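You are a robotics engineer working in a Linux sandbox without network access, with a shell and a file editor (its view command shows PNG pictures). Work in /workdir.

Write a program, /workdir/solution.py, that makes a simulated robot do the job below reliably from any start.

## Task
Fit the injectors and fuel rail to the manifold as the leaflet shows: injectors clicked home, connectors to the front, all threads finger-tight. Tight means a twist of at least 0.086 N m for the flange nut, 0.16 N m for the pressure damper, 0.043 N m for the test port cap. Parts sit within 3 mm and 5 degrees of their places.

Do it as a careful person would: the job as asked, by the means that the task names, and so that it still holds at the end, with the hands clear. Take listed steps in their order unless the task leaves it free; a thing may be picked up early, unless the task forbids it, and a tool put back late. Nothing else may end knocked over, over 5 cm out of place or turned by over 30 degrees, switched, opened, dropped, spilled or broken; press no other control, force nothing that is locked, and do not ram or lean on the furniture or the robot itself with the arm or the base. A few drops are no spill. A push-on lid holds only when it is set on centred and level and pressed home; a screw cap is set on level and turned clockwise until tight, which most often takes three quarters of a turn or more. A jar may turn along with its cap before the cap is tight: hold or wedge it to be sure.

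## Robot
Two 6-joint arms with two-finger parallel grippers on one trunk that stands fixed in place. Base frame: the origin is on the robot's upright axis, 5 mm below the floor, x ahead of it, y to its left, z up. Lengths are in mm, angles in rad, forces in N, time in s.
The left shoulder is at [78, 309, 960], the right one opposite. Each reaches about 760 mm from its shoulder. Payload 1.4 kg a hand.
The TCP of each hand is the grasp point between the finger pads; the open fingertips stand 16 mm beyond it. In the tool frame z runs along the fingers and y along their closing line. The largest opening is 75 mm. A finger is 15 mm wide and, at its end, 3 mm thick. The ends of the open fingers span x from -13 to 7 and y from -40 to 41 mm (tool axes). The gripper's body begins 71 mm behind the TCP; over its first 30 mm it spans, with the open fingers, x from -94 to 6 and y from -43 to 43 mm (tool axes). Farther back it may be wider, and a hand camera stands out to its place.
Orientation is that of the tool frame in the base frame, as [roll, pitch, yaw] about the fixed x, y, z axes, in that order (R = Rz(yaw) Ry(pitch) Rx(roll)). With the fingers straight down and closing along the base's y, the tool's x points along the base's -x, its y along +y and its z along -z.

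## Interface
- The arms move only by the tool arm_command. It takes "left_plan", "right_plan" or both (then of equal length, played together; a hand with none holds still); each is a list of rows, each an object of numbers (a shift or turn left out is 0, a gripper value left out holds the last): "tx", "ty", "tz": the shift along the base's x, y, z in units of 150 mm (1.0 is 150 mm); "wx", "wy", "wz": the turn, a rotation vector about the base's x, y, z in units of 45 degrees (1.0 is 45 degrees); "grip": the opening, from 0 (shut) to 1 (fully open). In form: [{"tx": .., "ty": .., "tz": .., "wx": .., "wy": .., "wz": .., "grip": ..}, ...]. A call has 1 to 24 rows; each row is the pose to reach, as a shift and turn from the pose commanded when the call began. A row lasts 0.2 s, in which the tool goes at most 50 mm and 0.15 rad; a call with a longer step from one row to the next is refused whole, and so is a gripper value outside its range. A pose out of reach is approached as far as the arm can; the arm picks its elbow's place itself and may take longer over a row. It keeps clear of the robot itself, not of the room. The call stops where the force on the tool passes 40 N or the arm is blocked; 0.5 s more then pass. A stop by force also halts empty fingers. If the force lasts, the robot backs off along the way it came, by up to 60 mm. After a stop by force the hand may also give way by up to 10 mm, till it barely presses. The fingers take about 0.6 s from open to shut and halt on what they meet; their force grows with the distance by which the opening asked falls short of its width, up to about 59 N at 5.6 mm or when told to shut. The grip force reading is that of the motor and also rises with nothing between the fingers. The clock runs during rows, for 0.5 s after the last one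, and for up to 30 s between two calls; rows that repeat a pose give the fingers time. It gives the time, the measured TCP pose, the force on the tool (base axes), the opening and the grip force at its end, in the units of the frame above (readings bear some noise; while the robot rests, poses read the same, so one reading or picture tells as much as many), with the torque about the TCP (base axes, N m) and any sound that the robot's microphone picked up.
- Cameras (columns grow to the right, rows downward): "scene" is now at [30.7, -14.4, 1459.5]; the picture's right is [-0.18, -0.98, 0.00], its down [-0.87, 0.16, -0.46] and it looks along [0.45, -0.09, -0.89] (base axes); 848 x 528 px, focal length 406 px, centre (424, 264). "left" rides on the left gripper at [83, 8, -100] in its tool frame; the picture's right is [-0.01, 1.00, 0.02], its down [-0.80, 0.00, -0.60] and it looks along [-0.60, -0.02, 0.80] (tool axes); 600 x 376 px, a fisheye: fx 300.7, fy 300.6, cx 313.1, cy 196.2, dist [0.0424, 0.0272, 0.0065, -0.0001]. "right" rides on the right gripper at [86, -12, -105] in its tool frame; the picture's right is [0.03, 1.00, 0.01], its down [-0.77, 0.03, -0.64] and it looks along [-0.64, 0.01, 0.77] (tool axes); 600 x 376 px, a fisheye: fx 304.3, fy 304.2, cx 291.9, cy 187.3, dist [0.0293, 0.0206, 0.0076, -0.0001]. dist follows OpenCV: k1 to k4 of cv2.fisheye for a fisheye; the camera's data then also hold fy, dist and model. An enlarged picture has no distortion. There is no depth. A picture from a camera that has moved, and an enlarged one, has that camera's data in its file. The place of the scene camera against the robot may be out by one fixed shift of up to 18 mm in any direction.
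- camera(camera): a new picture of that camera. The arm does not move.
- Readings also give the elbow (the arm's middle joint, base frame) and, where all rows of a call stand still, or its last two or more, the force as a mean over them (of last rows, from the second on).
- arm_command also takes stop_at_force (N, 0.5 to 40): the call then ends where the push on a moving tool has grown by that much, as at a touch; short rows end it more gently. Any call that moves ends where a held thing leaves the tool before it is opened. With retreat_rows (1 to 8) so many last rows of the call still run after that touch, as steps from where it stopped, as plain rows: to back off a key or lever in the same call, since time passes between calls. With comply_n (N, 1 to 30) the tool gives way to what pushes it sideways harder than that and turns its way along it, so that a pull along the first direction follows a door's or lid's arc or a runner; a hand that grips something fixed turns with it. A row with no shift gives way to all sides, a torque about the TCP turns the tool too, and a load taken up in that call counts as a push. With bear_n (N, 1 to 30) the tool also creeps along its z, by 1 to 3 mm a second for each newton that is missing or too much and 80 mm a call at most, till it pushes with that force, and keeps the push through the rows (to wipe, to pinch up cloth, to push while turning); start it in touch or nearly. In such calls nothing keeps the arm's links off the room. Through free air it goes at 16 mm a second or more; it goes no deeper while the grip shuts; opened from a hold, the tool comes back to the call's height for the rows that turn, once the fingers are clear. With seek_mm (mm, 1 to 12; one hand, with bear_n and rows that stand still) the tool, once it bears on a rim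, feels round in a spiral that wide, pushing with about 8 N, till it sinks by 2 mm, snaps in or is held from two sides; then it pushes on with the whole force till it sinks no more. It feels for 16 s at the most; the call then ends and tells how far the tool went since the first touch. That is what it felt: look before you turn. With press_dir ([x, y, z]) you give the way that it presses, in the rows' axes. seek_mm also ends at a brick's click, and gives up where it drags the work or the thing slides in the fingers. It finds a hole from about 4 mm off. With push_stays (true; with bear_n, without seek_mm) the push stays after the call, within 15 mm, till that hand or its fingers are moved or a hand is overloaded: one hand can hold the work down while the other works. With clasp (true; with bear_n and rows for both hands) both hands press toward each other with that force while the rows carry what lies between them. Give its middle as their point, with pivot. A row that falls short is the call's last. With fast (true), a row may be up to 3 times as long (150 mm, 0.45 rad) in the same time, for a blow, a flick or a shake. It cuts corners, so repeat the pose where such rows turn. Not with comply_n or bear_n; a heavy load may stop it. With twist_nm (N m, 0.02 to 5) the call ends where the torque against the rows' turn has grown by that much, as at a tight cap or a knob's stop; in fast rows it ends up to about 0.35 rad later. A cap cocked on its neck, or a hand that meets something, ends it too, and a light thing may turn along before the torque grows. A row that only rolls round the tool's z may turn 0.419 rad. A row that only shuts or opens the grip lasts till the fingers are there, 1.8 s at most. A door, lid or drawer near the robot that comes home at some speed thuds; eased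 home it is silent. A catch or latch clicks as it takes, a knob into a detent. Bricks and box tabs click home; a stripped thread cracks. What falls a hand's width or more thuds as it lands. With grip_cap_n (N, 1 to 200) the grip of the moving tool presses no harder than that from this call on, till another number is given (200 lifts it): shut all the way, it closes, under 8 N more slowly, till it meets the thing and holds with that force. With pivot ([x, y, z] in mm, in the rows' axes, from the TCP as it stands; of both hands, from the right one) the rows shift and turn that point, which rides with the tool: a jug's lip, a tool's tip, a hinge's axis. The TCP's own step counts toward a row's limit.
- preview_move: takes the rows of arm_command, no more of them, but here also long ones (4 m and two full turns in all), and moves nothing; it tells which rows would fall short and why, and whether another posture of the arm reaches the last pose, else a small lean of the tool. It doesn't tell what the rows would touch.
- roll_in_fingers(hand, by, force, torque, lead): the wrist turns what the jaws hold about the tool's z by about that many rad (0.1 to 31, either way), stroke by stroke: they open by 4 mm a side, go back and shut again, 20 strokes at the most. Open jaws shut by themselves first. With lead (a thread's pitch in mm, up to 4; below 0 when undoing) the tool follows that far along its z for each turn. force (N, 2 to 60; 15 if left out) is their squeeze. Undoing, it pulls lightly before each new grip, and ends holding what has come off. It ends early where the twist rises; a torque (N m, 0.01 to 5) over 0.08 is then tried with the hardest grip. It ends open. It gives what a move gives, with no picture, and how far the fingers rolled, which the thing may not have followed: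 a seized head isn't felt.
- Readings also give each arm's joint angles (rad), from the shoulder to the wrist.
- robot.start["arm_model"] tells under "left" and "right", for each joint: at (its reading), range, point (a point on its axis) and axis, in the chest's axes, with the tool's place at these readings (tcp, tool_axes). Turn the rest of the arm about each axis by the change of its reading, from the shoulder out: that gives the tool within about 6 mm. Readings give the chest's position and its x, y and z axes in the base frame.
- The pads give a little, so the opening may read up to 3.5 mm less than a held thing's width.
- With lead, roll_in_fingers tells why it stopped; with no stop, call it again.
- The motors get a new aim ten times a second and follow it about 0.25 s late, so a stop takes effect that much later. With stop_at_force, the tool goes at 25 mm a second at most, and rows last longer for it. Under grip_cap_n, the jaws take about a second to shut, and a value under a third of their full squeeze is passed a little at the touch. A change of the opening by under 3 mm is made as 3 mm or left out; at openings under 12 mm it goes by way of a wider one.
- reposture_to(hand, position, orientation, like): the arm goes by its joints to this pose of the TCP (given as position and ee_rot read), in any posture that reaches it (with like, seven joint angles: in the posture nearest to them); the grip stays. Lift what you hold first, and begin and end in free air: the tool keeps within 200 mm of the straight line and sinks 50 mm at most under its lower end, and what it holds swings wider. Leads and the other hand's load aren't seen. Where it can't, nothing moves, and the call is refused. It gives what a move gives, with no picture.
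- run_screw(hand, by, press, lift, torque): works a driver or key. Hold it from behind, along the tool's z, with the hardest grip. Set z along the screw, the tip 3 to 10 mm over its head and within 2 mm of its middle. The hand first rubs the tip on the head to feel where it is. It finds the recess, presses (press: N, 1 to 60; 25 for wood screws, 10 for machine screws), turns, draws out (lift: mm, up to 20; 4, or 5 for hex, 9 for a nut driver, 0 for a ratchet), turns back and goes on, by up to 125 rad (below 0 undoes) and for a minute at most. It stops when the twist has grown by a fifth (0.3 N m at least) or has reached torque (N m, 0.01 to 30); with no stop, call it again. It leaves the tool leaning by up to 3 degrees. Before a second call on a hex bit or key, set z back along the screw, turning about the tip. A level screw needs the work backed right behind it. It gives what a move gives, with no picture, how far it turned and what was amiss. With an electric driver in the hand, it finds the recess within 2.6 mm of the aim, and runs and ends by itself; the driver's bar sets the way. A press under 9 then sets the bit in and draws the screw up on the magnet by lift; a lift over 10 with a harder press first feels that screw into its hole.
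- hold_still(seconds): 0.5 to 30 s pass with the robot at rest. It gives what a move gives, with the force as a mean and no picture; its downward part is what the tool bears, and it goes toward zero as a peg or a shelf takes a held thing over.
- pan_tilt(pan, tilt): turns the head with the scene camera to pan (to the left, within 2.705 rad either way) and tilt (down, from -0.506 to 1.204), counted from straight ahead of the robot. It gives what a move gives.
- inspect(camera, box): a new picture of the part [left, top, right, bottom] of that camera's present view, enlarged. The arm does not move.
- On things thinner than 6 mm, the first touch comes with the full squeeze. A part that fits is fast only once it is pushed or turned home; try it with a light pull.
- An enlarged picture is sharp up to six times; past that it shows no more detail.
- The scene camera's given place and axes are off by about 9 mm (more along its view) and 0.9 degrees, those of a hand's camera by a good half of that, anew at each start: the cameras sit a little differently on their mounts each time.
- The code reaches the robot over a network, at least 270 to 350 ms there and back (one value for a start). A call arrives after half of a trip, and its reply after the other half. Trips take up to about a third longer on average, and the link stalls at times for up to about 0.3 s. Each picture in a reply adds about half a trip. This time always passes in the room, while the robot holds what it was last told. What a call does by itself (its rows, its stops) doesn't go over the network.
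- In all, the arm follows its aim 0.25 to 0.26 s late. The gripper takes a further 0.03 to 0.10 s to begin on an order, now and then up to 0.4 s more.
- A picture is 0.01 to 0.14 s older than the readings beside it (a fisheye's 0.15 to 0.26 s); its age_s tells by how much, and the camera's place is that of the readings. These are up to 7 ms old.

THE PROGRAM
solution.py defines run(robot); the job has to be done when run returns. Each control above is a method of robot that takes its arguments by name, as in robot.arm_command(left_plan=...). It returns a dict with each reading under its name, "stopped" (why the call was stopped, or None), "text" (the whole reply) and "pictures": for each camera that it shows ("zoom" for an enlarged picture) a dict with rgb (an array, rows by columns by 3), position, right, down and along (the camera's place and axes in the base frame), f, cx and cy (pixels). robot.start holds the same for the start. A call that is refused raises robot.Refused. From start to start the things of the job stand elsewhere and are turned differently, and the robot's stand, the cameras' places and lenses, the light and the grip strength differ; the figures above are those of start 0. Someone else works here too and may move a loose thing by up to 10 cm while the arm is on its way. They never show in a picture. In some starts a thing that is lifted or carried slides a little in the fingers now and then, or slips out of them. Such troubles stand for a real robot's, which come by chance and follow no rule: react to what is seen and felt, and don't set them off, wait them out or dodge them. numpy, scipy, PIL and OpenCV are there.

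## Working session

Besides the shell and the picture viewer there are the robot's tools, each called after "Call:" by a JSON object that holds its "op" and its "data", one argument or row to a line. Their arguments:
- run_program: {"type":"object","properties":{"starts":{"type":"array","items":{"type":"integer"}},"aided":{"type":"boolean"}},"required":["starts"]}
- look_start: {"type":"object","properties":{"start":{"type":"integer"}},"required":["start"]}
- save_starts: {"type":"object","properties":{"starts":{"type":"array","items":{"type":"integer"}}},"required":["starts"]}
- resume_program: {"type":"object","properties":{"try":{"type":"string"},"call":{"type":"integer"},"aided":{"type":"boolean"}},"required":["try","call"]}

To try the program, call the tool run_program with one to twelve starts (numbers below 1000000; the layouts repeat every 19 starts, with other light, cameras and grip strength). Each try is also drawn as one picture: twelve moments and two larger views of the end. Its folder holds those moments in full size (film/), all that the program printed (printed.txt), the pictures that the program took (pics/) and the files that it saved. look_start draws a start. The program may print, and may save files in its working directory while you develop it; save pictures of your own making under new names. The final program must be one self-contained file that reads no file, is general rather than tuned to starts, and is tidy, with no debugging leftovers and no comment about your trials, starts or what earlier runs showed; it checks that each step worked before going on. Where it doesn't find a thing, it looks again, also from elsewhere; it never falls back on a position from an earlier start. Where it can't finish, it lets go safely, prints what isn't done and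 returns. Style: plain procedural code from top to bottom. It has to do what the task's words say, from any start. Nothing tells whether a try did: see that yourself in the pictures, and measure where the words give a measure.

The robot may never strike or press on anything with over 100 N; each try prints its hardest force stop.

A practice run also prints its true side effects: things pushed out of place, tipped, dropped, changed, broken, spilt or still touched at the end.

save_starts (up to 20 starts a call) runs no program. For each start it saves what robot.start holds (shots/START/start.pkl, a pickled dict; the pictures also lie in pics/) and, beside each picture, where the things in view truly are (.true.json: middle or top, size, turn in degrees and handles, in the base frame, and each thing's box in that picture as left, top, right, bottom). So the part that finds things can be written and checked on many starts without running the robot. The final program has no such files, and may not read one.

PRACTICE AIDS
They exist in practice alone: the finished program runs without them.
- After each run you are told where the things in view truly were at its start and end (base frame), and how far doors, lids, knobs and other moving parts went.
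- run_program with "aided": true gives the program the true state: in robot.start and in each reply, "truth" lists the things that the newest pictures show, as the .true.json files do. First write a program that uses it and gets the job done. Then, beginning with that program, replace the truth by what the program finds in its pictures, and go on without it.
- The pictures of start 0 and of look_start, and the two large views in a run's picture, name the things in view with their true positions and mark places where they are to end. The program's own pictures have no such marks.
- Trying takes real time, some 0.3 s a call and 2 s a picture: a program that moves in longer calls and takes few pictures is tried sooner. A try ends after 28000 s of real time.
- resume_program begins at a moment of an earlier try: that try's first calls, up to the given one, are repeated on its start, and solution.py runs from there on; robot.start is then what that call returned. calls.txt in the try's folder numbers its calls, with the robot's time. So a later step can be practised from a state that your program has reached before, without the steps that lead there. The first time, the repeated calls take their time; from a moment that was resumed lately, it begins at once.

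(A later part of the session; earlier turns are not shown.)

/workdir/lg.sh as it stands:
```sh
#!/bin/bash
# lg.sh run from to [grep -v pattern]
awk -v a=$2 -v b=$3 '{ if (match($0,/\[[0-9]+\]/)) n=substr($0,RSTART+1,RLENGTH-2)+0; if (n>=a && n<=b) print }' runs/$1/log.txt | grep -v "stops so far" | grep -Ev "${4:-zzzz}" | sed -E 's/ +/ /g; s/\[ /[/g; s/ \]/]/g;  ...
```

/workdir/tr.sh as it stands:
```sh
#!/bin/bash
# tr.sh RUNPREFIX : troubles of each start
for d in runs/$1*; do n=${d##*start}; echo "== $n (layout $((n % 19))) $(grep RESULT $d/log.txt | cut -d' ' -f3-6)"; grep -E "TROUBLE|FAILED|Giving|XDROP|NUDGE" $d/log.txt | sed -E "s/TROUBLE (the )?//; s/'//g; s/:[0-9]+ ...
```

Call:
{"op": "run_program", "data": {
  "starts": [200,201,202,203,204,205,206,207,208,209,210,211],
  "aided": true
}}

```text
start 200: the program ran to its end; ended at 2861 s after 1458 calls; force stops 0; side effects: none; picture: runs/056_start200/film.png
truly, at the start (base frame, mm): injector seal middle [348.0, 184.0, 746.0], turned 176.0 degrees; injector seal middle [536.0, -239.0, 746.0], turned -123.0 degrees; injector seal middle [641.0, -339.0, 746.0], turned -37.0 degrees; injector seal middle [357.0, 289.0, 746.0], turned -33.0 degrees; fuel rail middle [419.0, -32.0, 768.0], turned -86.0 degrees; rail spacer middle [474.0, -375.0, 752.0], turned -155.0 degrees; orange injector middle [435.0, 217.0, 782.0], turned -156.0 degrees; orange injector middle [482.0, 221.0, 782.0], turned -168.0 degrees; orange injector middle [526.0, 224.0, 782.0], turned -150.0 degrees; orange injector middle [573.0, 228.0, 782.0], turned -164.0 degrees; flange nut middle [632.0, 188.0, 745.0], turned 139.0 degrees; flange nut middle [419.0, -341.0, 745.0], turned -18.0 degrees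; pressure damper middle [470.0, -290.0, 759.0], turned 1.0 degrees; test port cap middle [349.0, 382.0, 748.0], turned -111.0 degrees
truly, at the end (base frame, mm): injector seal middle [502.0, 13.0, 794.0], turned -124.0 degrees; injector seal middle [509.0, -75.0, 794.0], turned 92.0 degrees; injector seal middle [515.0, -163.0, 794.0], turned -4.0 degrees; injector seal middle [496.0, 100.0, 794.0], turned -73.0 degrees; fuel rail middle [524.0, -15.0, 863.0], turned -86.0 degrees; rail spacer middle [549.0, -117.0, 856.0], turned -125.0 degrees; orange injector middle [507.0, -163.0, 817.0], turned -85.0 degrees; orange injector middle [488.0, 100.0, 817.0], turned -86.0 degrees; orange injector middle [494.0, 12.0, 817.0], turned -86.0 degrees; orange injector middle [500.0, -76.0, 817.0], turned -86.0 degrees; flange nut middle [550.0, -116.0, 880.0], turned -60.0 degrees; flange nut middle [537.0, 59.0, 880.0], turned -42.0 degrees; pressure damper middle [515.0, -167.0, 897.0], turned -55.0 degrees; test port cap middle [496.0, 98.0, 886.0], turned 70.0 degrees
[1458] RESULT home 15 real 2755 cpu 349 robot 2859.9 troubles 6

start 201: the program ran to its end; ended at 1789 s after 861 calls; force stops 0; side effects: none; picture: runs/056_start201/film.png
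truly, at the start (base frame, mm): injector seal middle [554.0, -57.0, 750.0], turned -62.0 degrees; injector seal middle [436.0, 606.0, 750.0], turned -124.0 degrees; injector seal middle [382.0, 523.0, 750.0], turned -86.0 degrees; injector seal middle [527.0, 250.0, 750.0], turned 75.0 degrees; fuel rail middle [288.0, 184.0, 772.0], turned -95.0 degrees; rail spacer middle [532.0, 203.0, 756.0], turned -87.0 degrees; rail spacer middle [527.0, 33.0, 756.0], turned -177.0 degrees; orange injector middle [345.0, 427.0, 786.0], turned -165.0 degrees; orange injector middle [392.0, 423.0, 786.0], turned -177.0 degrees; orange injector middle [436.0, 418.0, 786.0], turned -159.0 degrees; orange injector middle [483.0, 414.0, 786.0], turned -173.0 degrees; flange nut middle [254.0, 493.0, 749.0], turned 25.0 degrees; flange nut middle [304.0, -196.0, 749.0], turned -41.0 degrees; pressure damper middle [532.0, -17.0, 762.0], turned 75.0 degrees; test port cap middle [262.0, -94.0, 752.0], turned 137.0 degrees; carb cleaner can middle [727.0, -415.0, 852.0], turned -114.0 degrees
truly, at the end (base frame, mm): injector seal middle [361.0, 39.0, 798.0], turned -121.0 degrees; injector seal middle [386.0, 302.0, 798.0], turned -163.0 degrees; injector seal middle [378.0, 214.0, 798.0], turned 124.0 degrees; injector seal middle [369.0, 126.0, 798.0], turned 115.0 degrees; fuel rail middle [394.0, 184.0, 867.0], turned -95.0 degrees; rail spacer middle [420.0, 254.0, 860.0], turned -88.0 degrees; orange injector middle [378.0, 303.0, 821.0], turned -95.0 degrees; orange injector middle [361.0, 127.0, 821.0], turned -95.0 degrees; orange injector middle [369.0, 215.0, 821.0], turned -96.0 degrees; orange injector middle [353.0, 40.0, 821.0], turned -95.0 degrees; flange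 nut middle [420.0, 254.0, 884.0], turned 121.0 degrees; flange nut middle [403.0, 79.0, 884.0], turned 60.0 degrees; pressure damper middle [360.0, 35.0, 901.0], turned -178.0 degrees; test port cap middle [386.0, 299.0, 890.0], turned -63.0 degrees
[861] RESULT home 15 real 1851 cpu 164 robot 1788.3 troubles 2

start 202: the program ran to its end; ended at 2990 s after 1149 calls; force stops 0; side effects: inj injector0 on the floor; picture: runs/056_start202/film.png
truly, at the start (base frame, mm): injector seal middle [483.0, 380.0, 741.0], turned 178.0 degrees; injector seal middle [415.0, 367.0, 741.0], turned -6.0 degrees; injector seal middle [650.0, 465.0, 741.0], turned 132.0 degrees; injector seal middle [402.0, -267.0, 741.0], turned -73.0 degrees; fuel rail middle [429.0, 67.0, 763.0], turned -88.0 degrees; rail spacer middle [449.0, -183.0, 747.0], turned -21.0 degrees; rail spacer middle [557.0, -279.0, 747.0], turned 9.0 degrees; orange injector middle [453.0, 315.0, 777.0], turned -158.0 degrees; orange injector middle [500.0, 317.0, 777.0], turned -170.0 degrees; orange injector middle [544.0, 318.0, 777.0], turned -152.0 degrees; orange injector middle [592.0, 321.0, 777.0], turned -166.0 degrees; flange nut middle [503.0, 482.0, 740.0], turned -72.0 degrees; flange nut middle [510.0, -300.0, 740.0], turned 160.0 degrees; pressure damper middle [650.0, -54.0, 754.0], turned -97.0 degrees
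truly, at the end (base frame, mm): injector seal middle [514.0, 108.0, 789.0], turned -11.0 degrees; injector seal middle [517.0, 20.0, 789.0], turned -66.0 degrees; injector seal middle [511.0, 196.0, 789.0], turned 102.0 degrees; injector seal middle [520.0, -68.0, 790.0], turned -103.0 degrees; fuel rail middle [428.0, 67.0, 763.0], turned -87.0 degrees; rail spacer middle [449.0, -183.0, 747.0], turned -21.0 degrees; rail spacer middle [557.0, -279.0, 747.0], turned 9.0 degrees; orange injector middle [502.0, 196.0, 812.0], turned -86.0 degrees; orange injector middle [509.0, 20.0, 812.0], turned -87.0 degrees; orange injector middle [505.0, 108.0, 812.0], turned -87.0 degrees; flange nut middle [503.0, 482.0, 740.0], turned -72.0 degrees; flange nut middle [510.0, -300.0, 740.0], turned 160.0 degrees; pressure damper middle [537.0, -216.0, 754.0], turned -134.0 degrees; test port cap middle [378.0, -69.0, 743.0], turned 12.0 degrees
[1149] RESULT home 7 real 3540 cpu 1416 robot 2989.4 troubles 10

start 203: the program ran to its end; ended at 1277 s after 650 calls; force stops 0; side effects: none; picture: runs/056_start203/film.png
truly, at the start (base frame, mm): injector seal middle [544.0, 277.0, 754.0], turned -76.0 degrees; injector seal middle [335.0, 572.0, 754.0], turned 20.0 degrees; injector seal middle [513.0, -194.0, 754.0], turned -178.0 degrees; injector seal middle [498.0, 393.0, 754.0], turned -166.0 degrees; fuel rail middle [342.0, 86.0, 777.0], turned -87.0 degrees; rail spacer middle [497.0, -306.0, 761.0], turned -17.0 degrees; rail spacer middle [673.0, -174.0, 761.0], turned 76.0 degrees; orange injector middle [368.0, 344.0, 790.0], turned 28.0 degrees; orange injector middle [412.0, 337.0, 790.0], turned -169.0 degrees; orange injector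 middle [455.0, 338.0, 790.0], turned -151.0 degrees; orange injector middle [503.0, 341.0, 790.0], turned -165.0 degrees; flange nut middle [482.0, 447.0, 753.0], turned -52.0 degrees; flange nut middle [603.0, -59.0, 753.0], turned 68.0 degrees; pressure damper middle [410.0, -172.0, 767.0], turned -159.0 degrees; test port cap middle [345.0, -112.0, 756.0], turned -155.0 degrees
truly, at the end (base frame, mm): injector seal middle [431.0, 40.0, 802.0], turned -66.0 degrees; injector seal middle [423.0, 216.0, 802.0], turned 63.0 degrees; injector seal middle [435.0, -47.0, 802.0], turned 22.0 degrees; injector seal middle [427.0, 128.0, 802.0], turned -6.0 degrees; fuel rail middle [447.0, 101.0, 872.0], turned -87.0 degrees; rail spacer middle [471.0, -2.0, 865.0], turned 13.0 degrees; rail spacer middle [464.0, 174.0, 865.0], turned 165.0 degrees; orange injector middle [414.0, 216.0, 825.0], turned -88.0 degrees; orange injector middle [419.0, 128.0, 825.0], turned -87.0 degrees; orange injector middle [423.0, 40.0, 825.0], turned -87.0 degrees; orange injector middle [427.0, -48.0, 825.0], turned -85.0 degrees; flange nut middle [434.0, 195.0, 775.0], turned -109.0 degrees; flange nut middle [463.0, 174.0, 888.0], turned -130.0 degrees; pressure damper middle [410.0, -172.0, 767.0], turned -159.0 degrees; test port cap middle [345.0, -112.0, 756.0], turned -155.0 degrees
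[650] RESULT home 12 real 1291 cpu 151 robot 1254.7 troubles 10

start 204: the program ran to its end; ended at 2446 s after 1171 calls; force stops 0; side effects: none; picture: runs/056_start204/film.png
truly, at the start (base frame, mm): injector seal middle [320.0, -305.0, 739.0], turned 44.0 degrees; injector seal middle [455.0, -442.0, 739.0], turned -2.0 degrees; injector seal middle [373.0, 361.0, 739.0], turned 126.0 degrees; injector seal middle [491.0, 215.0, 739.0], turned -168.0 degrees; fuel rail middle [386.0, -108.0, 762.0], turned -89.0 degrees; rail spacer middle [600.0, -359.0, 746.0], turned 16.0 degrees; rail spacer middle [417.0, -504.0, 746.0], turned 65.0 degrees; orange injector middle [386.0, 113.0, 745.0], turned -67.0 degrees; orange injector middle [462.0, 141.0, 775.0], turned -171.0 degrees; orange injector middle [505.0, 141.0, 775.0], turned -153.0 degrees; orange injector middle [553.0, 143.0, 775.0], turned -167.0 degrees; flange nut middle [438.0, -342.0, 739.0], turned -38.0 degrees; flange nut middle [463.0, 370.0, 739.0], turned 4.0 degrees; pressure damper middle [549.0, -325.0, 752.0], turned 167.0 degrees; test port cap middle [376.0, 195.0, 742.0], turned 71.0 degrees
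truly, at the end (base frame, mm): injector seal middle [474.0, -156.0, 788.0], turned 174.0 degrees; injector seal middle [475.0, -244.0, 788.0], turned 28.0 degrees; injector seal middle [469.0, 20.0, 788.0], turned 136.0 degrees; injector seal middle [472.0, -68.0, 787.0], turned 161.0 degrees; fuel rail middle [491.0, -96.0, 857.0], turned -89.0 degrees; rail spacer middle [512.0, -200.0, 850.0], turned 104.0 degrees; orange injector middle [467.0, -244.0, 811.0], turned -89.0 degrees; orange injector middle [461.0, 20.0, 811.0], turned -91.0 degrees; orange injector middle [463.0, -68.0, 811.0], turned -89.0 degrees; orange injector middle [465.0, -156.0, 811.0], turned -89.0 degrees; flange nut middle [512.0, -199.0, 874.0], turned 46.0 degrees; flange nut middle [508.0, -23.0, 874.0], turned -1.0 degrees; pressure damper middle [475.0, -248.0, 890.0], turned -79.0 degrees; test port cap middle [469.0, 18.0, 880.0], turned 41.0 degrees
[1171] RESULT home 15 real 2633 cpu 464 robot 2445.2 troubles 3

start 205: the program ran to its end; ended at 1223 s after 634 calls; force stops 0; side effects: none; picture: runs/056_start205/film.png
truly, at the start (base frame, mm): injector seal middle [357.0, 390.0, 744.0], turned -3.0 degrees; injector seal middle [446.0, -245.0, 744.0], turned -148.0 degrees; injector seal middle [591.0, 235.0, 744.0], turned -1.0 degrees; fuel rail middle [295.0, 6.0, 767.0], turned -92.0 degrees; rail spacer middle [293.0, -226.0, 751.0], turned 136.0 degrees; orange injector middle [336.0, 252.0, 780.0], turned -162.0 degrees; orange injector middle [384.0, 251.0, 780.0], turned -174.0 degrees; orange injector middle [427.0, 249.0, 780.0], turned -156.0 degrees; orange injector middle [473.0, 310.0, 757.0], turned 1.0 degrees; flange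 nut middle [340.0, -334.0, 744.0], turned -50.0 degrees; pressure damper middle [309.0, -436.0, 757.0], turned 144.0 degrees; test port cap middle [412.0, -231.0, 747.0], turned 9.0 degrees
truly, at the end (base frame, mm): injector seal middle [386.0, 129.0, 793.0], turned -54.0 degrees; injector seal middle [378.0, -135.0, 793.0], turned -172.0 degrees; injector seal middle [383.0, 41.0, 793.0], turned -73.0 degrees; injector seal middle [380.0, -47.0, 793.0], turned -97.0 degrees; fuel rail middle [401.0, 12.0, 862.0], turned -92.0 degrees; rail spacer middle [422.0, 83.0, 855.0], turned 176.0 degrees; orange injector middle [377.0, 130.0, 816.0], turned -92.0 degrees; orange injector middle [374.0, 42.0, 816.0], turned -91.0 degrees; orange injector middle [372.0, -46.0, 816.0], turned -92.0 degrees; orange injector middle [369.0, -134.0, 816.0], turned -91.0 degrees; flange nut middle [422.0, 84.0, 879.0], turned 38.0 degrees; flange nut middle [469.0, 75.0, 754.0], turned -51.0 degrees; pressure damper middle [309.0, -436.0, 757.0], turned 144.0 degrees; test port cap middle [412.0, -231.0, 747.0], turned 9.0 degrees
[634] RESULT home 12 real 1330 cpu 194 robot 1191.6 troubles 8

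start 206: the program ran to its end; ended at 2812 s after 1447 calls; force stops 0; side effects: none; picture: runs/056_start206/film.png
truly, at the start (base frame, mm): injector seal middle [415.0, 316.0, 753.0], turned -52.0 degrees; injector seal middle [656.0, 145.0, 753.0], turned 106.0 degrees; injector seal middle [628.0, 310.0, 753.0], turned 20.0 degrees; injector seal middle [389.0, -374.0, 753.0], turned 1.0 degrees; fuel rail middle [399.0, 13.0, 776.0], turned -90.0 degrees; rail spacer middle [613.0, -396.0, 760.0], turned -62.0 degrees; rail spacer middle [329.0, 9.0, 760.0], turned 176.0 degrees; orange injector middle [431.0, 261.0, 789.0], turned -160.0 degrees; orange injector middle [479.0, 262.0, 789.0], turned -172.0 degrees; orange injector middle [522.0, 261.0, 789.0], turned -154.0 degrees; orange injector middle [570.0, 262.0, 789.0], turned -168.0 degrees; flange nut middle [326.0, -323.0, 752.0], turned 59.0 degrees; flange nut middle [615.0, 180.0, 752.0], turned -11.0 degrees; pressure damper middle [429.0, -289.0, 766.0], turned 28.0 degrees; test port cap middle [542.0, -258.0, 755.0], turned -27.0 degrees
truly, at the end (base frame, mm): injector seal middle [484.0, 140.0, 801.0], turned -91.0 degrees; injector seal middle [486.0, -36.0, 801.0], turned 87.0 degrees; injector seal middle [485.0, 52.0, 801.0], turned -8.0 degrees; injector seal middle [486.0, -123.0, 801.0], turned 0.0 degrees; fuel rail middle [504.0, 24.0, 871.0], turned -90.0 degrees; orange injector middle [476.0, 140.0, 824.0], turned -89.0 degrees; orange injector middle [477.0, 52.0, 824.0], turned -90.0 degrees; orange injector middle [478.0, -124.0, 824.0], turned -89.0 degrees; orange injector middle [477.0, -36.0, 824.0], turned -89.0 degrees; flange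 nut middle [523.0, 97.0, 887.0], turned -163.0 degrees; flange nut middle [524.0, -79.0, 887.0], turned -64.0 degrees; pressure damper middle [486.0, -128.0, 904.0], turned 110.0 degrees; test port cap middle [484.0, 138.0, 893.0], turned 93.0 degrees
[1447] RESULT home 15 real 2846 cpu 363 robot 2811.4 troubles 10

start 207: the program ran to its end; ended at 1663 s after 888 calls; force stops 0; side effects: none; picture: runs/056_start207/film.png
truly, at the start (base frame, mm): injector seal middle [703.0, -161.0, 750.0], turned 53.0 degrees; injector seal middle [120.0, -607.0, 750.0], turned -75.0 degrees; injector seal middle [272.0, -758.0, 750.0], turned -60.0 degrees; injector seal middle [431.0, -21.0, 750.0], turned 32.0 degrees; fuel rail middle [310.0, -279.0, 772.0], turned -129.0 degrees; rail spacer middle [280.0, -694.0, 756.0], turned 45.0 degrees; rail spacer middle [397.0, -525.0, 756.0], turned 51.0 degrees; orange injector middle [492.0, -108.0, 786.0], turned 161.0 degrees; orange injector middle [529.0, -138.0, 786.0], turned 149.0 degrees; orange injector middle [563.0, -166.0, 786.0], turned 167.0 degrees; orange injector middle [600.0, -195.0, 786.0], turned 153.0 degrees; flange nut middle [582.0, -303.0, 749.0], turned 27.0 degrees; flange nut middle [129.0, -542.0, 749.0], turned 112.0 degrees; pressure damper middle [169.0, -459.0, 763.0], turned 125.0 degrees; test port cap middle [558.0, -30.0, 752.0], turned 70.0 degrees
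truly, at the end (base frame, mm): injector seal middle [402.0, -304.0, 798.0], turned -35.0 degrees; injector seal middle [346.0, -372.0, 798.0], turned -115.0 degrees; injector seal middle [291.0, -440.0, 798.0], turned 150.0 degrees; injector seal middle [457.0, -235.0, 798.0], turned 142.0 degrees; fuel rail middle [398.0, -338.0, 867.0], turned -129.0 degrees; orange injector middle [450.0, -230.0, 821.0], turned -129.0 degrees; orange injector middle [395.0, -299.0, 821.0], turned -128.0 degrees; orange injector middle [340.0, -367.0, 821.0], turned -128.0 degrees; orange injector middle [284.0, -435.0, 821.0], turned -127.0 degrees; flange nut middle [459.0, -293.0, 884.0], turned 98.0 degrees; flange nut middle [348.0, -430.0, 884.0], turned -145.0 degrees; pressure damper middle [288.0, -443.0, 901.0], turned -59.0 degrees; test port cap middle [455.0, -237.0, 890.0], turned 109.0 degrees
[888] RESULT home 15 real 1744 cpu 131 robot 1662.5 troubles 1

start 208: the program ran to its end; ended at 2033 s after 1124 calls; force stops 0; side effects: none; picture: runs/056_start208/film.png
truly, at the start (base frame, mm): injector seal middle [390.0, -327.0, 736.0], turned 155.0 degrees; injector seal middle [389.0, 183.0, 736.0], turned -23.0 degrees; injector seal middle [716.0, -499.0, 736.0], turned 113.0 degrees; injector seal middle [498.0, 179.0, 736.0], turned 81.0 degrees; fuel rail middle [441.0, -137.0, 759.0], turned -89.0 degrees; rail spacer middle [379.0, -185.0, 743.0], turned -95.0 degrees; rail spacer middle [430.0, -444.0, 743.0], turned -68.0 degrees; orange injector middle [426.0, 104.0, 742.0], turned -179.0 degrees; orange injector middle [518.0, 112.0, 772.0], turned -171.0 degrees; orange injector middle [562.0, 112.0, 772.0], turned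 -153.0 degrees; orange injector middle [610.0, 114.0, 772.0], turned -167.0 degrees; flange nut middle [484.0, 243.0, 736.0], turned 23.0 degrees; flange nut middle [697.0, 261.0, 736.0], turned -33.0 degrees; pressure damper middle [681.0, -170.0, 749.0], turned -99.0 degrees; test port cap middle [478.0, -400.0, 738.0], turned -95.0 degrees
truly, at the end (base frame, mm): injector seal middle [528.0, -185.0, 784.0], turned -134.0 degrees; injector seal middle [525.0, -9.0, 784.0], turned 6.0 degrees; injector seal middle [530.0, -273.0, 784.0], turned 142.0 degrees; injector seal middle [527.0, -97.0, 784.0], turned 63.0 degrees; fuel rail middle [547.0, -125.0, 854.0], turned -89.0 degrees; rail spacer middle [563.0, -52.0, 847.0], turned -135.0 degrees; rail spacer middle [567.0, -229.0, 847.0], turned -38.0 degrees; orange injector middle [522.0, -273.0, 807.0], turned -90.0 degrees; orange injector middle [517.0, -9.0, 807.0], turned -89.0 degrees; orange injector middle [519.0, -97.0, 807.0], turned -89.0 degrees; orange injector middle [520.0, -185.0, 807.0], turned -89.0 degrees; flange nut middle [564.0, -52.0, 870.0], turned 65.0 degrees; flange nut middle [567.0, -228.0, 870.0], turned -73.0 degrees; pressure damper middle [530.0, -277.0, 887.0], turned -160.0 degrees; test port cap middle [525.0, -11.0, 876.0], turned -16.0 degrees
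[1124] RESULT home 15 real 2074 cpu 206 robot 2032.7 troubles 2

start 209: the program ran to its end; ended at 2098 s after 1195 calls; force stops 0; side effects: none; picture: runs/056_start209/film.png
truly, at the start (base frame, mm): injector seal middle [549.0, -347.0, 751.0], turned -7.0 degrees; injector seal middle [390.0, -427.0, 751.0], turned 133.0 degrees; injector seal middle [348.0, 160.0, 751.0], turned -17.0 degrees; injector seal middle [418.0, 372.0, 751.0], turned -152.0 degrees; fuel rail middle [432.0, -40.0, 774.0], turned -86.0 degrees; rail spacer middle [597.0, -385.0, 758.0], turned 137.0 degrees; orange injector middle [449.0, 209.0, 787.0], turned -156.0 degrees; orange injector middle [497.0, 212.0, 787.0], turned -168.0 degrees; orange injector middle [540.0, 214.0, 787.0], turned -150.0 degrees; orange injector middle [588.0, 218.0, 787.0], turned -164.0 degrees; flange nut middle [486.0, 303.0, 751.0], turned -73.0 degrees; flange nut middle [560.0, -289.0, 751.0], turned 144.0 degrees; pressure damper middle [678.0, -424.0, 764.0], turned -84.0 degrees; test port cap middle [569.0, 342.0, 753.0], turned 171.0 degrees
truly, at the end (base frame, mm): injector seal middle [522.0, -84.0, 799.0], turned 21.0 degrees; injector seal middle [527.0, -172.0, 799.0], turned 159.0 degrees; injector seal middle [516.0, 4.0, 799.0], turned -46.0 degrees; injector seal middle [510.0, 91.0, 799.0], turned -143.0 degrees; fuel rail middle [537.0, -24.0, 869.0], turned -86.0 degrees; rail spacer middle [562.0, -126.0, 862.0], turned 168.0 degrees; orange injector middle [507.0, 3.0, 822.0], turned -87.0 degrees; orange injector middle [513.0, -84.0, 822.0], turned -87.0 degrees; orange injector middle [502.0, 92.0, 822.0], turned -89.0 degrees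; orange injector middle [519.0, -173.0, 822.0], turned -84.0 degrees; flange nut middle [551.0, 50.0, 885.0], turned 7.0 degrees; flange nut middle [562.0, -125.0, 885.0], turned -118.0 degrees; pressure damper middle [527.0, -176.0, 902.0], turned 12.0 degrees; test port cap middle [510.0, 89.0, 891.0], turned -159.0 degrees
[1195] RESULT home 15 real 2122 cpu 174 robot 2097.6 troubles 3

start 210: the program ran to its end; ended at 1079 s after 497 calls; force stops 0; side effects: none; picture: runs/056_start210/film.png
truly, at the start (base frame, mm): injector seal middle [436.0, -148.0, 745.0], turned -172.0 degrees; injector seal middle [651.0, -125.0, 745.0], turned -173.0 degrees; injector seal middle [264.0, -486.0, 745.0], turned -64.0 degrees; injector seal middle [689.0, -3.0, 745.0], turned 76.0 degrees; fuel rail middle [386.0, -313.0, 767.0], turned -134.0 degrees; rail spacer middle [182.0, -569.0, 751.0], turned 85.0 degrees; rail spacer middle [340.0, -275.0, 751.0], turned -21.0 degrees; orange injector middle [582.0, -159.0, 781.0], turned 156.0 degrees; orange injector middle [617.0, -192.0, 781.0], turned 144.0 degrees; orange injector middle [647.0, -222.0, 781.0], turned 162.0 degrees; orange injector middle [682.0, -255.0, 781.0], turned 148.0 degrees; flange nut middle [509.0, -121.0, 744.0], turned -77.0 degrees; pressure damper middle [331.0, -582.0, 757.0], turned -37.0 degrees; test port cap middle [449.0, -540.0, 747.0], turned -110.0 degrees
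truly, at the end (base frame, mm): injector seal middle [414.0, -409.0, 793.0], turned -124.0 degrees; injector seal middle [475.0, -345.0, 793.0], turned 176.0 degrees; injector seal middle [352.0, -471.0, 793.0], turned -124.0 degrees; injector seal middle [536.0, -282.0, 793.0], turned 70.0 degrees; fuel rail middle [386.0, -313.0, 767.0], turned -134.0 degrees; rail spacer middle [182.0, -569.0, 751.0], turned 85.0 degrees; rail spacer middle [340.0, -275.0, 751.0], turned -21.0 degrees; orange injector middle [530.0, -276.0, 816.0], turned -133.0 degrees; orange injector middle [407.0, -403.0, 816.0], turned -132.0 degrees; orange injector middle [469.0, -340.0, 816.0], turned -132.0 degrees; orange injector middle [957.0, -326.0, 748.0], turned -133.0 degrees; flange nut middle [509.0, -121.0, 744.0], turned -77.0 degrees; pressure damper middle [237.0, -592.0, 757.0], turned -42.0 degrees
[497] RESULT home 7 real 1214 cpu 245 robot 1078.0 troubles 8

start 211: the program ran to its end; ended at 1841 s after 995 calls; force stops 0; side effects: none; picture: runs/056_start211/film.png
truly, at the start (base frame, mm): injector seal middle [504.0, 194.0, 738.0], turned 0.0 degrees; injector seal middle [323.0, -443.0, 738.0], turned -85.0 degrees; injector seal middle [317.0, -249.0, 738.0], turned -5.0 degrees; injector seal middle [697.0, 116.0, 738.0], turned -57.0 degrees; fuel rail middle [398.0, -132.0, 760.0], turned -97.0 degrees; rail spacer middle [362.0, -502.0, 744.0], turned 119.0 degrees; rail spacer middle [493.0, -368.0, 744.0], turned 19.0 degrees; orange injector middle [406.0, 130.0, 741.0], turned -132.0 degrees; orange injector middle [507.0, 105.0, 774.0], turned -179.0 degrees; orange injector middle [550.0, 99.0, 774.0], turned -161.0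 degrees; orange injector middle [598.0, 94.0, 774.0], turned -175.0 degrees; flange nut middle [543.0, 240.0, 737.0], turned 86.0 degrees; flange nut middle [495.0, -515.0, 737.0], turned 12.0 degrees; pressure damper middle [367.0, -366.0, 751.0], turned -75.0 degrees; test port cap middle [456.0, 207.0, 740.0], turned 55.0 degrees
truly, at the end (base frame, mm): injector seal middle [498.0, -16.0, 786.0], turned -20.0 degrees; injector seal middle [467.0, -278.0, 786.0], turned 146.0 degrees; injector seal middle [478.0, -191.0, 786.0], turned -24.0 degrees; injector seal middle [488.0, -104.0, 786.0], turned -90.0 degrees; fuel rail middle [504.0, -135.0, 855.0], turned -97.0 degrees; rail spacer middle [510.0, -239.0, 848.0], turned 159.0 degrees; orange injector middle [459.0, -278.0, 809.0], turned -97.0 degrees; orange injector middle [490.0, -16.0, 809.0], turned -95.0 degrees; orange injector middle [480.0, -103.0, 809.0], turned -96.0 degrees; orange injector middle [469.0, -190.0, 809.0], turned -96.0 degrees; flange nut middle [531.0, -64.0, 872.0], turned 119.0 degrees; flange nut middle [510.0, -239.0, 872.0], turned -173.0 degrees; pressure damper middle [467.0, -283.0, 889.0], turned 82.0 degrees; test port cap middle [498.0, -19.0, 878.0], turned 95.0 degrees
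[995] RESULT home 15 real 1863 cpu 152 robot 1840.6 troubles 3
```

```bash
cd /workdir && ./tr.sh 056
```

```text
== 200 (layout 10) home 15 real 2755
[211] seal does not sit right [fit_part]
[228] PLAN injector [-49.46 245.35 5.02] -> [119.33 -99.84 10.67] right cost 6.65 width 27 tilts 44 44 az 19 10 NUDGE re
[495] spacer is no longer where it was
[596] XDROP 1 nut 3/13 [106. 163. 101.]
[597] nut is not between the fingers
[1039] XDROP 2 cap 7/25 [-48. 334. 35.]
[1040] cap is not between the fingers
[1207] XDROP 3 damper 10/17 [ -10. -168. 191.]
[1208] damper is not between the fingers
[1290] no damper is to be found [fit_part]
== 201 (layout 11) home 15 real 1851
[748] arm was stopped on its way [bring, set_down, travel, swing_to, swing_to]
[748] damper is not between the fingers
== 202 (layout 12) home 7 real 3540
[232] hand was stopped short of the cap [bring, take_hold]
[232] PLAN injector [ 42.73 245.61 5.03] -> [147.96 7.74 6.52] left cost 6.34 width 27 tilts 44 44 az -4 -0 NUDGE real 4
[368] PLAN injector [ 0.79 132.07 42.23] -> [129.89 -94.33 21.3 ] right cost 7.43 width 27 tilts 52 52 az 28 50 NUDGE re
[539] arm was stopped on its way [bring, set_down, travel, swing_to, swing_to]
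[539] injector is not between the fingers
[706] arm was stopped on its way [bring, set_down, travel, swing_to, swing_to]
[706] injector is not between the fingers
5 [797] no injector is to be found [fit_part]
Giving up: a step went wrong too often
== 203 (layout 13) home 12 real 1291
[126] seal does not sit right [fit_part]
[374] fingers did not get a proper hold of the spacer [bring, take_hold]
[377] spacer is no longer where it was
[476] XDROP 1 nut 12/14 [ 38. 88. 167.]
[476] nut is not between the fingers
6 [649] there is no grip for the nut [bring, plan_next]
Giving up: a step went wrong too often
== 204 (layout 14) home 15 real 2633
[312] injector is not between the fingers
[612] XDROP 1 rail 6/9 [ 3. 2. 155.]
[612] rail is not between the fingers
[695] XDROP 2 nut 5/21 [ 56. 342. 33.]
[696] nut is not between the fingers
== 205 (layout 15) home 12 real 1330
[167] seal is not between the fingers
[455] XDROP 1 nut 7/9 [ 39. 89. 169.]
[455] nut is not between the fingers
6 [633] there is no grip for the nut [bring, plan_next]
Giving up: a step went wrong too often
== 206 (layout 16) home 15 real 2846
2 [233] seal does not sit right [fit_part]
[373] injector is not between the fingers
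[584] arm was stopped on its way [bring, set_down, travel, swing_to, swing_to]
[584] nut is not between the fingers
[661] nut does not go into its place [bring, set_down]
[849] nut is no longer where it was
[948] XDROP 1 nut 7/18 [-10. 66. 162.]
[949] nut is not between the fingers
[980] nut is no longer where it was
[1320] XDROP 2 damper 12/19 [ -5. -176. 174.]
[1321] damper is not between the fingers
== 207 (layout 17) home 15 real 1744
[450] XDROP 1 nut 5/10 [ 58. 104. 159.]
[451] nut is not between the fingers
== 208 (layout 18) home 15 real 2074
[210] seal does not sit right [fit_part]
[981] XDROP 1 damper 13/19 [ 14. -184. 163.]
[982] damper is not between the fingers
== 209 (layout 0) home 15 real 2122
[176] seal is no longer where it was
[218] PLAN injector [ 42.25 245.27 5.03] -> [122.63 36.86 10.69] left cost 6.65 width 27 tilts 52 52 az -15 -40 NUDGE re
[687] nut does not go into its place [bring, set_down]
[690] XDROP 1 nut 9/11 [-98. 120. 33.]
[690] nut is not between the fingers
== 210 (layout 1) home 7 real 1214
[108] seal does not sit right [fit_part]
[363] arm was stopped on its way [bring, set_down, travel, swing_to, swing_to]
[363] injector is not between the fingers
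[444] no injector is to be found [fit_part]
4 [495] there is no grip for the injector [bring, plan_next]
Giving up: a step went wrong too often
== 211 (layout 2) home 15 real 1863
[125] seal does not sit right [fit_part]
[659] XDROP 1 nut 7/25 [ 67. -251. 30.]
[660] nut is not between the fingers
[912] XDROP 2 damper 4/26 [ -64. -211. 103.]
[913] damper is not between the fingers
```

```bash
cd /workdir && ./lg.sh 056_start210 352 366 | cut -c1-220; sed -n '358,365p' runs/056_start210/calls.txt | cut -c1-200; echo; ./lg.sh 056_start202 525 541| cut -c1-220;  sed -n '536,541p' runs/056_start202/calls.txt | cut -c1-200; ./lg.sh 056_start202 690 708| cut -c1-220; sed -n '703,708p' runs/056_start202/calls.txt | cut -c1-200
```

```text
[352] PLAN injector [88.6 245.6 5.0] -> [0. -132. 40.3] right cost 1.8 width 27 tilts 40 40 az 12 90 final real 688
 [355] locate injector o57 q=0.5 n=523 [0.4 0.1 0.5 0.2 0.6 -1.2] [89.0 245.8 5.6]
 [358] locate injector o58 q=0.5 n=496 [-1.7 1.6 -0.0 -0. -0.2 -0.2] [87.3 247.4 5.5]
[361] shut pad [86.9 246.3 65.8] F [-2.9 -4.1 0.1] w 12.5 g 49.9
[363] stopped: stopped in row 1 (right hand): the held thing left the tool
Trouble: the arm was stopped on its way
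[363] TROUBLE the arm was stopped on its way ['fit_part:1989', 'bring:1951', 'set_down:1827', 'travel:886', 'swing_to:2308', 'swing_to:869']
Trouble: the injector is not between the fingers
[363] TROUBLE the injector is not between the fingers ['check_grip:1650', 'lose:1623']
358 665.5 s inspect
359 667.0 s arm_command
360 668.1 s arm_command
361 669.5 s arm_command
362 670.8 s arm_command
363 672.8 s arm_command
364 674.2 s arm_command
365 678.9 s arm_command

 [525] locate injector o92 q=0.5 n=554 [0.9 -0.0 -0.1 -0.1 0.3 0.0] [0.9 131.9 40.2]
[525] CHECK injector [0.9 131.9 40.2] tilt [0.3 0.1] yaw -180.0 TRUE [-9.1 131.5] foot 40 yaw -88
[525] CHECKPOINT 05 real 1020
[527] PLAN injector [-49.3 245.7 5.0] -> [0. 44. 40.3] left cost 0.1 width 27 tilts 16 16 az -81 -10 final real 1025
 [530] locate injector o93 q=0.5 n=535 [-0.3 -2.0 -0.0 -0.4 -0.0 -0.9] [-49.7 243.7 5.0]
 [535] locate injector o94 q=0.5 n=540 [0.3 -0.4 0.2 0.2 -0.0 -0.2] [-49.3 243.3 5.2]
[537] shut pad [-48.2 243.9 66.7] F [-0.7 0.2 0.7] w 12.2 g 55.3
[539] stopped: stopped in row 5 (left hand): the held thing left the tool
Trouble: the arm was stopped on its way
[539] TROUBLE the arm was stopped on its way ['fit_part:1989', 'bring:1951', 'set_down:1827', 'travel:886', 'swing_to:2308', 'swing_to:869']
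Trouble: the injector is not between the fingers
[539] TROUBLE the injector is not between the fingers ['check_grip:1650', 'lose:1623']
536 888.6 s arm_command
537 890.0 s arm_command
538 891.2 s arm_command
539 893.7 s arm_command
540 895.0 s arm_command
541 899.5 s arm_command
[690] bear 1 {} pad [-48.6 247.7 66.2] F [-1.6 -0.7 3.3] w 12.0 g 54.4 part [-48.6 247.9 3.4] axis [-0.1 -0.9]
 [694] locate injector o119 q=0.6 n=607 [0.5 0.5 -0.7 -0.3 0.3 0.2] [-49.4 245.5 4.2]
[694] CHECK injector [-49.4 245.5 4.2] tilt [0.3 0.3] yaw 150.3 TRUE [-58.0 249.3] foot 5 yaw -118
[694] PLAN injector [-49.4 245.5 4.2] -> [0. -132. 40.3] left cost 0.8 width 27 tilts 32 32 az -70 -40 final real 1311
 [697] locate injector o120 q=0.5 n=546 [1.1 -1.0 0.4 0.1 -0.5 1.9] [-48.3 244.4 4.6]
 [701] locate injector o121 q=0.5 n=539 [0.0 1.4 0.2 0.1 0.0 0.1] [-48.2 245.9 4.9]
[704] shut pad [-47.7 246.3 66.0] F [-2.0 -0.4 0.2] w 12.0 g 55.1
[706] stopped: stopped in row 1 (left hand): the held thing left the tool
[706] text: heard: thud
Trouble: the arm was stopped on its way
[706] TROUBLE the arm was stopped on its way ['fit_part:1989', 'bring:1951', 'set_down:1827', 'travel:886', 'swing_to:2308', 'swing_to:869']
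Trouble: the injector is not between the fingers
[706] TROUBLE the injector is not between the fingers ['check_grip:1650', 'lose:1623']
[707] text: heard: thud, thud
703 1154.3 s arm_command
704 1155.5 s arm_command
705 1156.7 s arm_command
706 1157.9 s arm_command
707 1159.1 s arm_command
708 1163.8 s arm_command
```

```bash
cd /workdir && for f in runs/04[2-9]*/log.txt runs/05*/log.txt; do awk -v f=$f 'BEGIN{split(f,a,"/")} /XDROP/{x=NR} / shut pad/{s=$1} /PLAN/{pl=$0} /left the tool|has left/{l=NR; lt=$0} /TROUBLE.*not between the fingers/{ if (NR-x>12) { gsub(/ +/," ",pl); sub(/.*PLAN /,"",pl); sub(/cost.*az [-0-9]+ [-0-9]+/,"",pl); sub(/real.*/,"",pl); gsub(/\.[0-9]*/,"",pl); w=$0; sub(/.*fingers/,"",w); gsub(/:[0-9]+|\x27|, .lose.*|.fit_part:[0-9]+., |.bring:[0-9]+., /,"",w); print a[2], s, $1, pl, w, (NR-l<6?"STOP":"") } }' $f; done | cut -c1-170; ls -d runs/04[2-9]* runs/05* | wc -l
```

```text
042_start60 [861] [863] damper [-137 -318 -0] -> [ 0 -136 137] right  final   [free_hands, check_grip STOP
042_start62 [342] [344] seal [ 44 -248 0] -> [ 0 -44 47] right  final   [free_hands, check_grip STOP
042_start66 [922] [924] damper [ -75 -219 -0] -> [ 0 -136 137] right  final   [free_hands, check_grip STOP
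042_start75 [830] [833] rail [-106 -10 5] -> [ 0 0 99] right  final   [free_hands, check_grip STOP
043_start90 [469] [471] injector [ 30 293 11] -> [ 70 474 11] left  SHIFT   [free_hands, check_grip STOP
043_start90 [692] [694] rail [-106 -10 5] -> [ 0 0 99] right  final   [free_hands, check_grip STOP
050_start100 [297] [300] injector [ 88 245 5 ] -> [ 0 -132 40] left  final   [check_grip 
050_start100 [461] [464] spacer [ 226 -298 -0] -> [ 38 -88 103] right  final   [check_grip 
050_start100 [551] [554] damper [ 119 -298 -0] -> [ 0 -136 137] right  final   [check_grip 
050_start100 [593] [596] damper [-118 -385 20] -> [ 0 -136 137] right  final   [check_grip 
050_start100 [666] [669] cap [-149 -119 0] -> [ 0 130 137] left  final   [check_grip 
050_start100 [842] [845] nut [ -20 -233 0] -> [ 38 -88 134] right  final   [check_grip 
050_start100 [903] [906] rail [-106 -9 5] -> [ 0 0 99] left  final   [check_grip 
050_start101 [328] [331] injector [ 88 245 5] -> [ 0 -132 40] right  final   [check_grip 
050_start101 [466] [469] spacer [159 223 -0 ] -> [ 38 -88 103] right  final   [check_grip 
050_start101 [625] [628] damper [140 -87 -2] -> [ 0 -136 137] right  final   [check_grip 
050_start101 [686] [690] damper [ 13 -339 20] -> [ 0 -136 137] right  final   [check_grip 
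050_start101 [748] [751] cap [149 16 -0 ] -> [ 0 130 137] right  final   [check_grip 
050_start101 [942] [945] nut [-155 -15 0] -> [ 38 -88 134] right  final   [check_grip 
050_start101 [992] [995] nut [ 255 -347 0] -> [ 38 -88 134] right  final   [check_grip 
050_start101 [1034] [1037] rail [-105 -11 5] -> [ 0 0 99] right  final   [check_grip 
050_start102 [276] [280] injector [ 88 245 5] -> [ 0 -132 40] left  final   [check_grip 
050_start102 [429] [432] spacer [ -42 -422 0] -> [ 38 -88 103] right  final   [check_grip 
050_start102 [513] [516] damper [ -6 -210 -1] -> [ 0 -136 137] right  final   [check_grip 
050_start102 [708] [712] cap [-154 -33 0] -> [ 0 130 137] left  final   [check_grip 
050_start102 [912] [915] nut [-151 120 1] -> [ 38 -88 134] right  final   [check_grip 
050_start102 [990] [994] nut [ -94 -210 1] -> [ 38 -88 134] right  final   [check_grip 
050_start102 [1140] [1143] rail [-105 -9 6] -> [ 0 0 99] right  final   [check_grip 
050_start103 [669] [672] spacer [ 65 -400 0] -> [ 38 -88 103] right  final   [check_grip 
050_start103 [730] [733] damper [ 189 -197 -0] -> [ 0 -136 137] right  final   [check_grip 
050_start103 [792] [795] damper [ -41 -385 20] -> [ 0 -136 137] right  final   [check_grip 
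050_start103 [869] [872] cap [-149 -120 -0] -> [ 0 130 137] left  final   [check_grip 
050_start103 [967] [970] cap [-150 -117 0 ] -> [ 0 130 137] left  final   [check_grip 
050_start103 [1224] [1227] rail [-105 -10 4] -> [ 0 0 99] right  final   [check_grip 
050_start104 [322] [326] injector [ 88 245 5] -> [ 0 -132 40] left  final   [check_grip 
050_start104 [478] [482] spacer [ 81 -207 -0] -> [ 38 -88 103] right  final   [check_grip 
050_start104 [638] [641] damper [ -75 -219 -0] -> [ 0 -136 137] right  final   [check_grip 
050_start104 [822] [825] cap [ 118 -270 0] -> [ 0 130 137] right  final   [check_grip 
050_start104 [878] [882] cap [ 56 -445 8] -> [ 0 130 137] right  final   [check_grip 
050_start104 [1022] [1025] nut [ 55 -220 0] -> [ 38 -88 134] right  final   [check_grip 
050_start104 [1075] [1078] rail [-106 -10 5] -> [ 0 0 99] right  final   [check_grip 
050_start105 [404] [407] injector [ 88 245 5] -> [ 0 -132 40] left  final   [check_grip 
050_start105 [561] [564] spacer [ -56 -340 0] -> [ 38 -88 103] right  final   [check_grip 
050_start105 [717] [720] damper [ -54 -255 -0] -> [ 0 -136 137] right  final   [check_grip 
050_start105 [768] [771] damper [ -84 -387 21] -> [ 0 -136 137] right  final   [check_grip 
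050_start105 [808] [811] cap [-126 423 0] -> [ 0 130 137] left  final   [check_grip 
050_start105 [888] [891] cap [ 61 461 7 ] -> [ 0 130 137] left  final   [check_grip 
050_start105 [958] [961] nut [ -13 -241 0] -> [ 38 -88 134] right  final   [check_grip 
050_start105 [1011] [1015] rail [-105 -10 4] -> [ 0 0 99] right  final   [check_grip 
050_start106 [305] [308] injector [ 88 245 5 ] -> [ 0 -132 40] left  final   [check_grip 
050_start106 [421] [424] spacer [ 164 -122 0] -> [ 38 -88 103] left  final   [check_grip 
050_start106 [518] [521] damper [ 173 -171 -0] -> [ 0 -136 137] left  final   [check_grip 
050_start106 [586] [589] damper [-98 318 -0] -> [ 0 -136 137] left  final   [check_grip 
050_start106 [637] [641] cap [ -86 -274 0] -> [ 0 130 137] left  final   [check_grip 
050_start106 [720] [723] cap [ 59 400 -0] -> [ 0 130 137] left  final   [check_grip 
050_start106 [757] [760] nut [-149 309 0] -> [ 38 -88 134] left  final   [check_grip 
050_start106 [833] [836] rail [-106 -10 5] -> [ 0 0 99] left  final   [check_grip 
050_start95 [515] [518] injector [-50 244 5] -> [ 0 -132 40] right  final   [check_grip 
050_start95 [752] [755] damper [ 135 -394 -1] -> [ 0 -136 137] right  final   [check_grip 
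050_start95 [804] [808] damper [ -40 -379 20] -> [ 0 -136 137] right  final   [check_grip 
050_start95 [864] [867] cap [ 74 376 0] -> [ 0 130 137] left  final   [check_grip 
050_start95 [1036] [1039] nut [ 24 -251 0] -> [ 38 -88 134] right  final   [check_grip 
050_start95 [1114] [1117] nut [-151 281 1 ] -> [ 38 -88 134] right  final   [check_grip 
050_start96 [331] [334] injector [ 88 245 5] -> [ 0 -132 40] right  final   [check_grip 
050_start96 [405] [407] injector [ 20 -240 9] -> [ 0 -132 41] right  RELAY   [check_grip STOP
050_start96 [453] [456] spacer [-158 75 -0] -> [ 38 -88 103] right  final   [check_grip 
050_start96 [557] [560] damper [ 60 -225 -0] -> [ 0 -136 137] right  final   [check_grip 
050_start96 [640] [643] damper [ 62 -441 -0] -> [ 0 -136 137] right  final   [check_grip 
050_start96 [694] [698] cap [ 60 -279 0] -> [ 0 130 137] right  final   [check_grip 
050_start96 [834] [838] cap [ 8 -315 -0] -> [ 0 130 137] right  final   [check_grip 
050_start96 [921] [924] nut [-132 228 0] -> [ 38 -88 134] right  final   [check_grip 
050_start96 [1013] [1016] rail [-105 -10 5] -> [ 0 0 99] right  final   [check_grip 
050_start97 [410] [414] injector [-49 245 4] -> [ 0 -132 40] right  final   [check_grip 
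050_start97 [552] [555] spacer [ -79 -365 0] -> [ 38 -88 103] right  final   [check_grip 
050_start97 [617] [620] damper [ -90 -230 -0] -> [ 0 -136 137] right  final   [check_grip 
050_start97 [709] [712] damper [ -49 -382 20] -> [ 0 -136 137] right  final   [check_grip 
050_start97 [751] [754] cap [-68 348 0] -> [ 0 130 137] right  final   [check_grip 
050_start97 [814] [817] cap [ 9 432 7] -> [ 0 130 137] left  final   [check_grip 
050_start97 [925] [928] nut [-149 120 0] -> [ 38 -88 134] right  final   [check_grip 
050_start98 [301] [304] injector [ 88 245 5] -> [ 0 -132 40] left  final   [check_grip 
050_start98 [463] [466] spacer [ 164 -108 0] -> [ 38 -88 103] right  final   [check_grip 
050_start98 [628] [631] damper [-137 -318 -0 ] -> [ 0 -136 137] right  final   [check_grip 
050_start98 [690] [694] damper [ 70 430 21] -> [ 0 -136 137] left  final   [check_grip 
050_start98 [803] [806] cap [-144 -167 0 ] -> [ 0 130 137] left  final   [check_grip 
050_start98 [917] [920] cap [-95 165 0 ] -> [ 0 130 137] left  final   [check_grip 
050_start98 [951] [954] nut [123 356 0] -> [ 38 -88 134] left  final   [check_grip 
050_start98 [1051] [1054] rail [-106 -9 5] -> [ 0 0 99] left  final   [check_grip 
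050_start99 [282] [285] injector [ 88 245 5] -> [ 0 -132 40] left  final   [check_grip 
050_start99 [502] [505] spacer [ 62 -398 1] -> [ 38 -88 103] right  final   [check_grip 
050_start99 [591] [594] damper [ 149 -176 -0] -> [ 0 -136 137] right  final   [check_grip 
050_start99 [650] [651] damper [ -49 -402 -0] -> [ 0 -136 137] right  final   [set_down, lift, check_grip STOP
050_start99 [664] [667] damper [ -49 -401 -0] -> [ 0 -136 137] right  final   [check_grip 
050_start99 [703] [706] cap [-33 411 0] -> [ 0 130 137] left  final   [check_grip 
050_start99 [791] [794] cap [-152 360 0] -> [ 0 130 137] left  final   [check_grip 
050_start99 [908] [912] nut [144 452 0 ] -> [ 38 -88 134] left  final   [check_grip 
050_start99 [1151] [1154] rail [-105 -8 5] -> [ 0 0 99] left  final   [check_grip 
052_start113 [244] [246] damper [151 -33 -2] -> [ 5 -440 0] right  RELAY   [fetch_early, set_down, lift, check_grip STOP
052_start113 [378] [379] injector [ 88 245 5] -> [-50 245 5] left  RELAY   [set_down, lift, check_grip STOP
052_start114 [1108] [1109] cap [-96 116 -0] -> [ 0 130 137] left  final   [set_down, lift, check_grip STOP
052_start114 [1243] [1305] cap [-97 117 -0] -> [ 0 130 137] left  final   [put_aside, set_down, lower, bear, check_grip STOP
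052_start122 [272] [278] injector [ 42 245 5 ] -> [163 -25 4] right  NUDGE   [fetch_early, nudge, line_up, lift, check_grip STOP
052_start122 [395] [397] injector [ 88 245 5] -> [ 0 44 40] left  final   [check_grip STOP
053_start152 [275] [300] injector [ 41 244 1] -> [124 35 10] left  NUDGE   [check_grip STOP
053_start154 [561] [563] nut [ 53 -362 0] -> [ 38 88 134] right  final   [check_grip STOP
053_start167 [323] [324] injector [-49 245 5] -> [ 0 -44 40] left  final   [set_down, lift, check_grip STOP
055_start182 [330] [332] injector [ -3 246 5 ] -> [ 0 132 40] left  final   [check_grip STOP
056_start201 [746] [748] damper [ 173 -171 -0] -> [ 0 -136 137] left  final   [check_grip STOP
056_start202 [537] [539] injector [-49 245 5] -> [ 0 44 40] left  final   [check_grip STOP
056_start202 [704] [706] injector [-49 245 4] -> [ 0 -132 40] left  final   [check_grip STOP
056_start204 [311] [312] injector [ 42 245 4] -> [ 0 132 40] left  final   [set_down, lift, check_grip STOP
056_start205 [166] [167] seal [ 70 -239 0 ] -> [ 0 -132 47] right  final   [set_down, lift, check_grip STOP
056_start206 [372] [373] injector [ 42 245 5] -> [ 0 44 40] left  final   [set_down, lift, check_grip STOP
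056_start206 [582] [584] nut [130 171 -0] -> [ 38 88 134] left  final   [check_grip STOP
056_start210 [361] [363] injector [ 88 245 5] -> [ 0 -132 40] right  final   [check_grip STOP
106
```

```bash
cd /workdir && for e in 052_start113:246 052_start113:379 052_start114:1109 052_start122:278 052_start122:397 053_start152:300 053_start154:563 053_start167:324 055_start182:332 056_start201:748 056_start202:539 056_start204:312 056_start205:167 056_start206:373 056_start206:584 056_start210:363 050_start96:407 043_start90:471; do r=${e%:*}; n=${e#*:}; echo "$r: $(./lg.sh $r $((n-30)) $n | grep PLAN | tail -1 | sed -E 's/.*PLAN //; s/\.[0-9]*//g; s/->.*tilts/tilts/; s/real.*//') $(./lg.sh $r $((n-1)) $n | grep -o 'row [0-9]*') => $(./lg.sh $r $((n+1)) 3000 | grep PLAN | head -1 | sed -E 's/.*PLAN //; s/\.[0-9]*//g; s/->.*//')"; done
```

```text
052_start113: damper [151 -33 -2] tilts 36 36 az 8 -30 RELAY  row 1 => damper [151 -30 -1] 
052_start113: injector [88 245 5] tilts 28 28 az -28 60 RELAY  row 2 => injector [89 244 5] 
052_start114: cap [-96 116 -0] tilts 32 32 az -40 30 final  row 2 => cap [-101 122 7] 
052_start122: injector [42 245 5] tilts 48 48 az 15 50 NUDGE  row 11
row 11
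row 11 => nut [168 -41 0] 
052_start122: injector [88 245 5] tilts 32 32 az -79 -0 final  row 1 => injector [89 245 5] 
053_start152:  row 12 => spacer [170 87 0] 
053_start154: nut [53 -362 0] tilts 36 36 az -9 90 final  row 13 => nut [9 401 5] 
053_start167: injector [-49 245 5] tilts 8 8 az -11 60 final  row 2 => injector [-49 245 5] 
055_start182: injector [-3 246 5] tilts 0 0 az -52 30 final  row 5 => injector [42 245 5] 
056_start201: damper [173 -171 -0] tilts 24 24 az -8 30 final  row 4 => damper [192 -47 18] 
056_start202: injector [-49 245 5] tilts 16 16 az -81 -10 final  row 5 => injector [88 245 5] 
056_start204: injector [42 245 4] tilts 16 16 az -55 10 final  row 2 => injector [-3 245 5] 
056_start205: seal [70 -239 0] tilts 0 0 az -80 -20 final  row 2 => seal [71 -237 0] 
056_start206: injector [42 245 5] tilts 20 20 az -64 -0 final  row 2 => injector [-3 245 5] 
056_start206: nut [130 171 -0] tilts 52 52 az -52 40 final  row 6 => nut [-161 -331 0] 
056_start210: injector [88 245 5] tilts 40 40 az 12 90 final  row 1 => injector [365 382 8] 
050_start96: injector [20 -240 9] tilts 46 44 az 67 -110 RELAY  row 1 => spacer [-55 -319 -0] 
043_start90: injector [30 293 11] tilts 1 1 az 46 -104 SHIFT  row 1 => injector [19 298 11] 
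```

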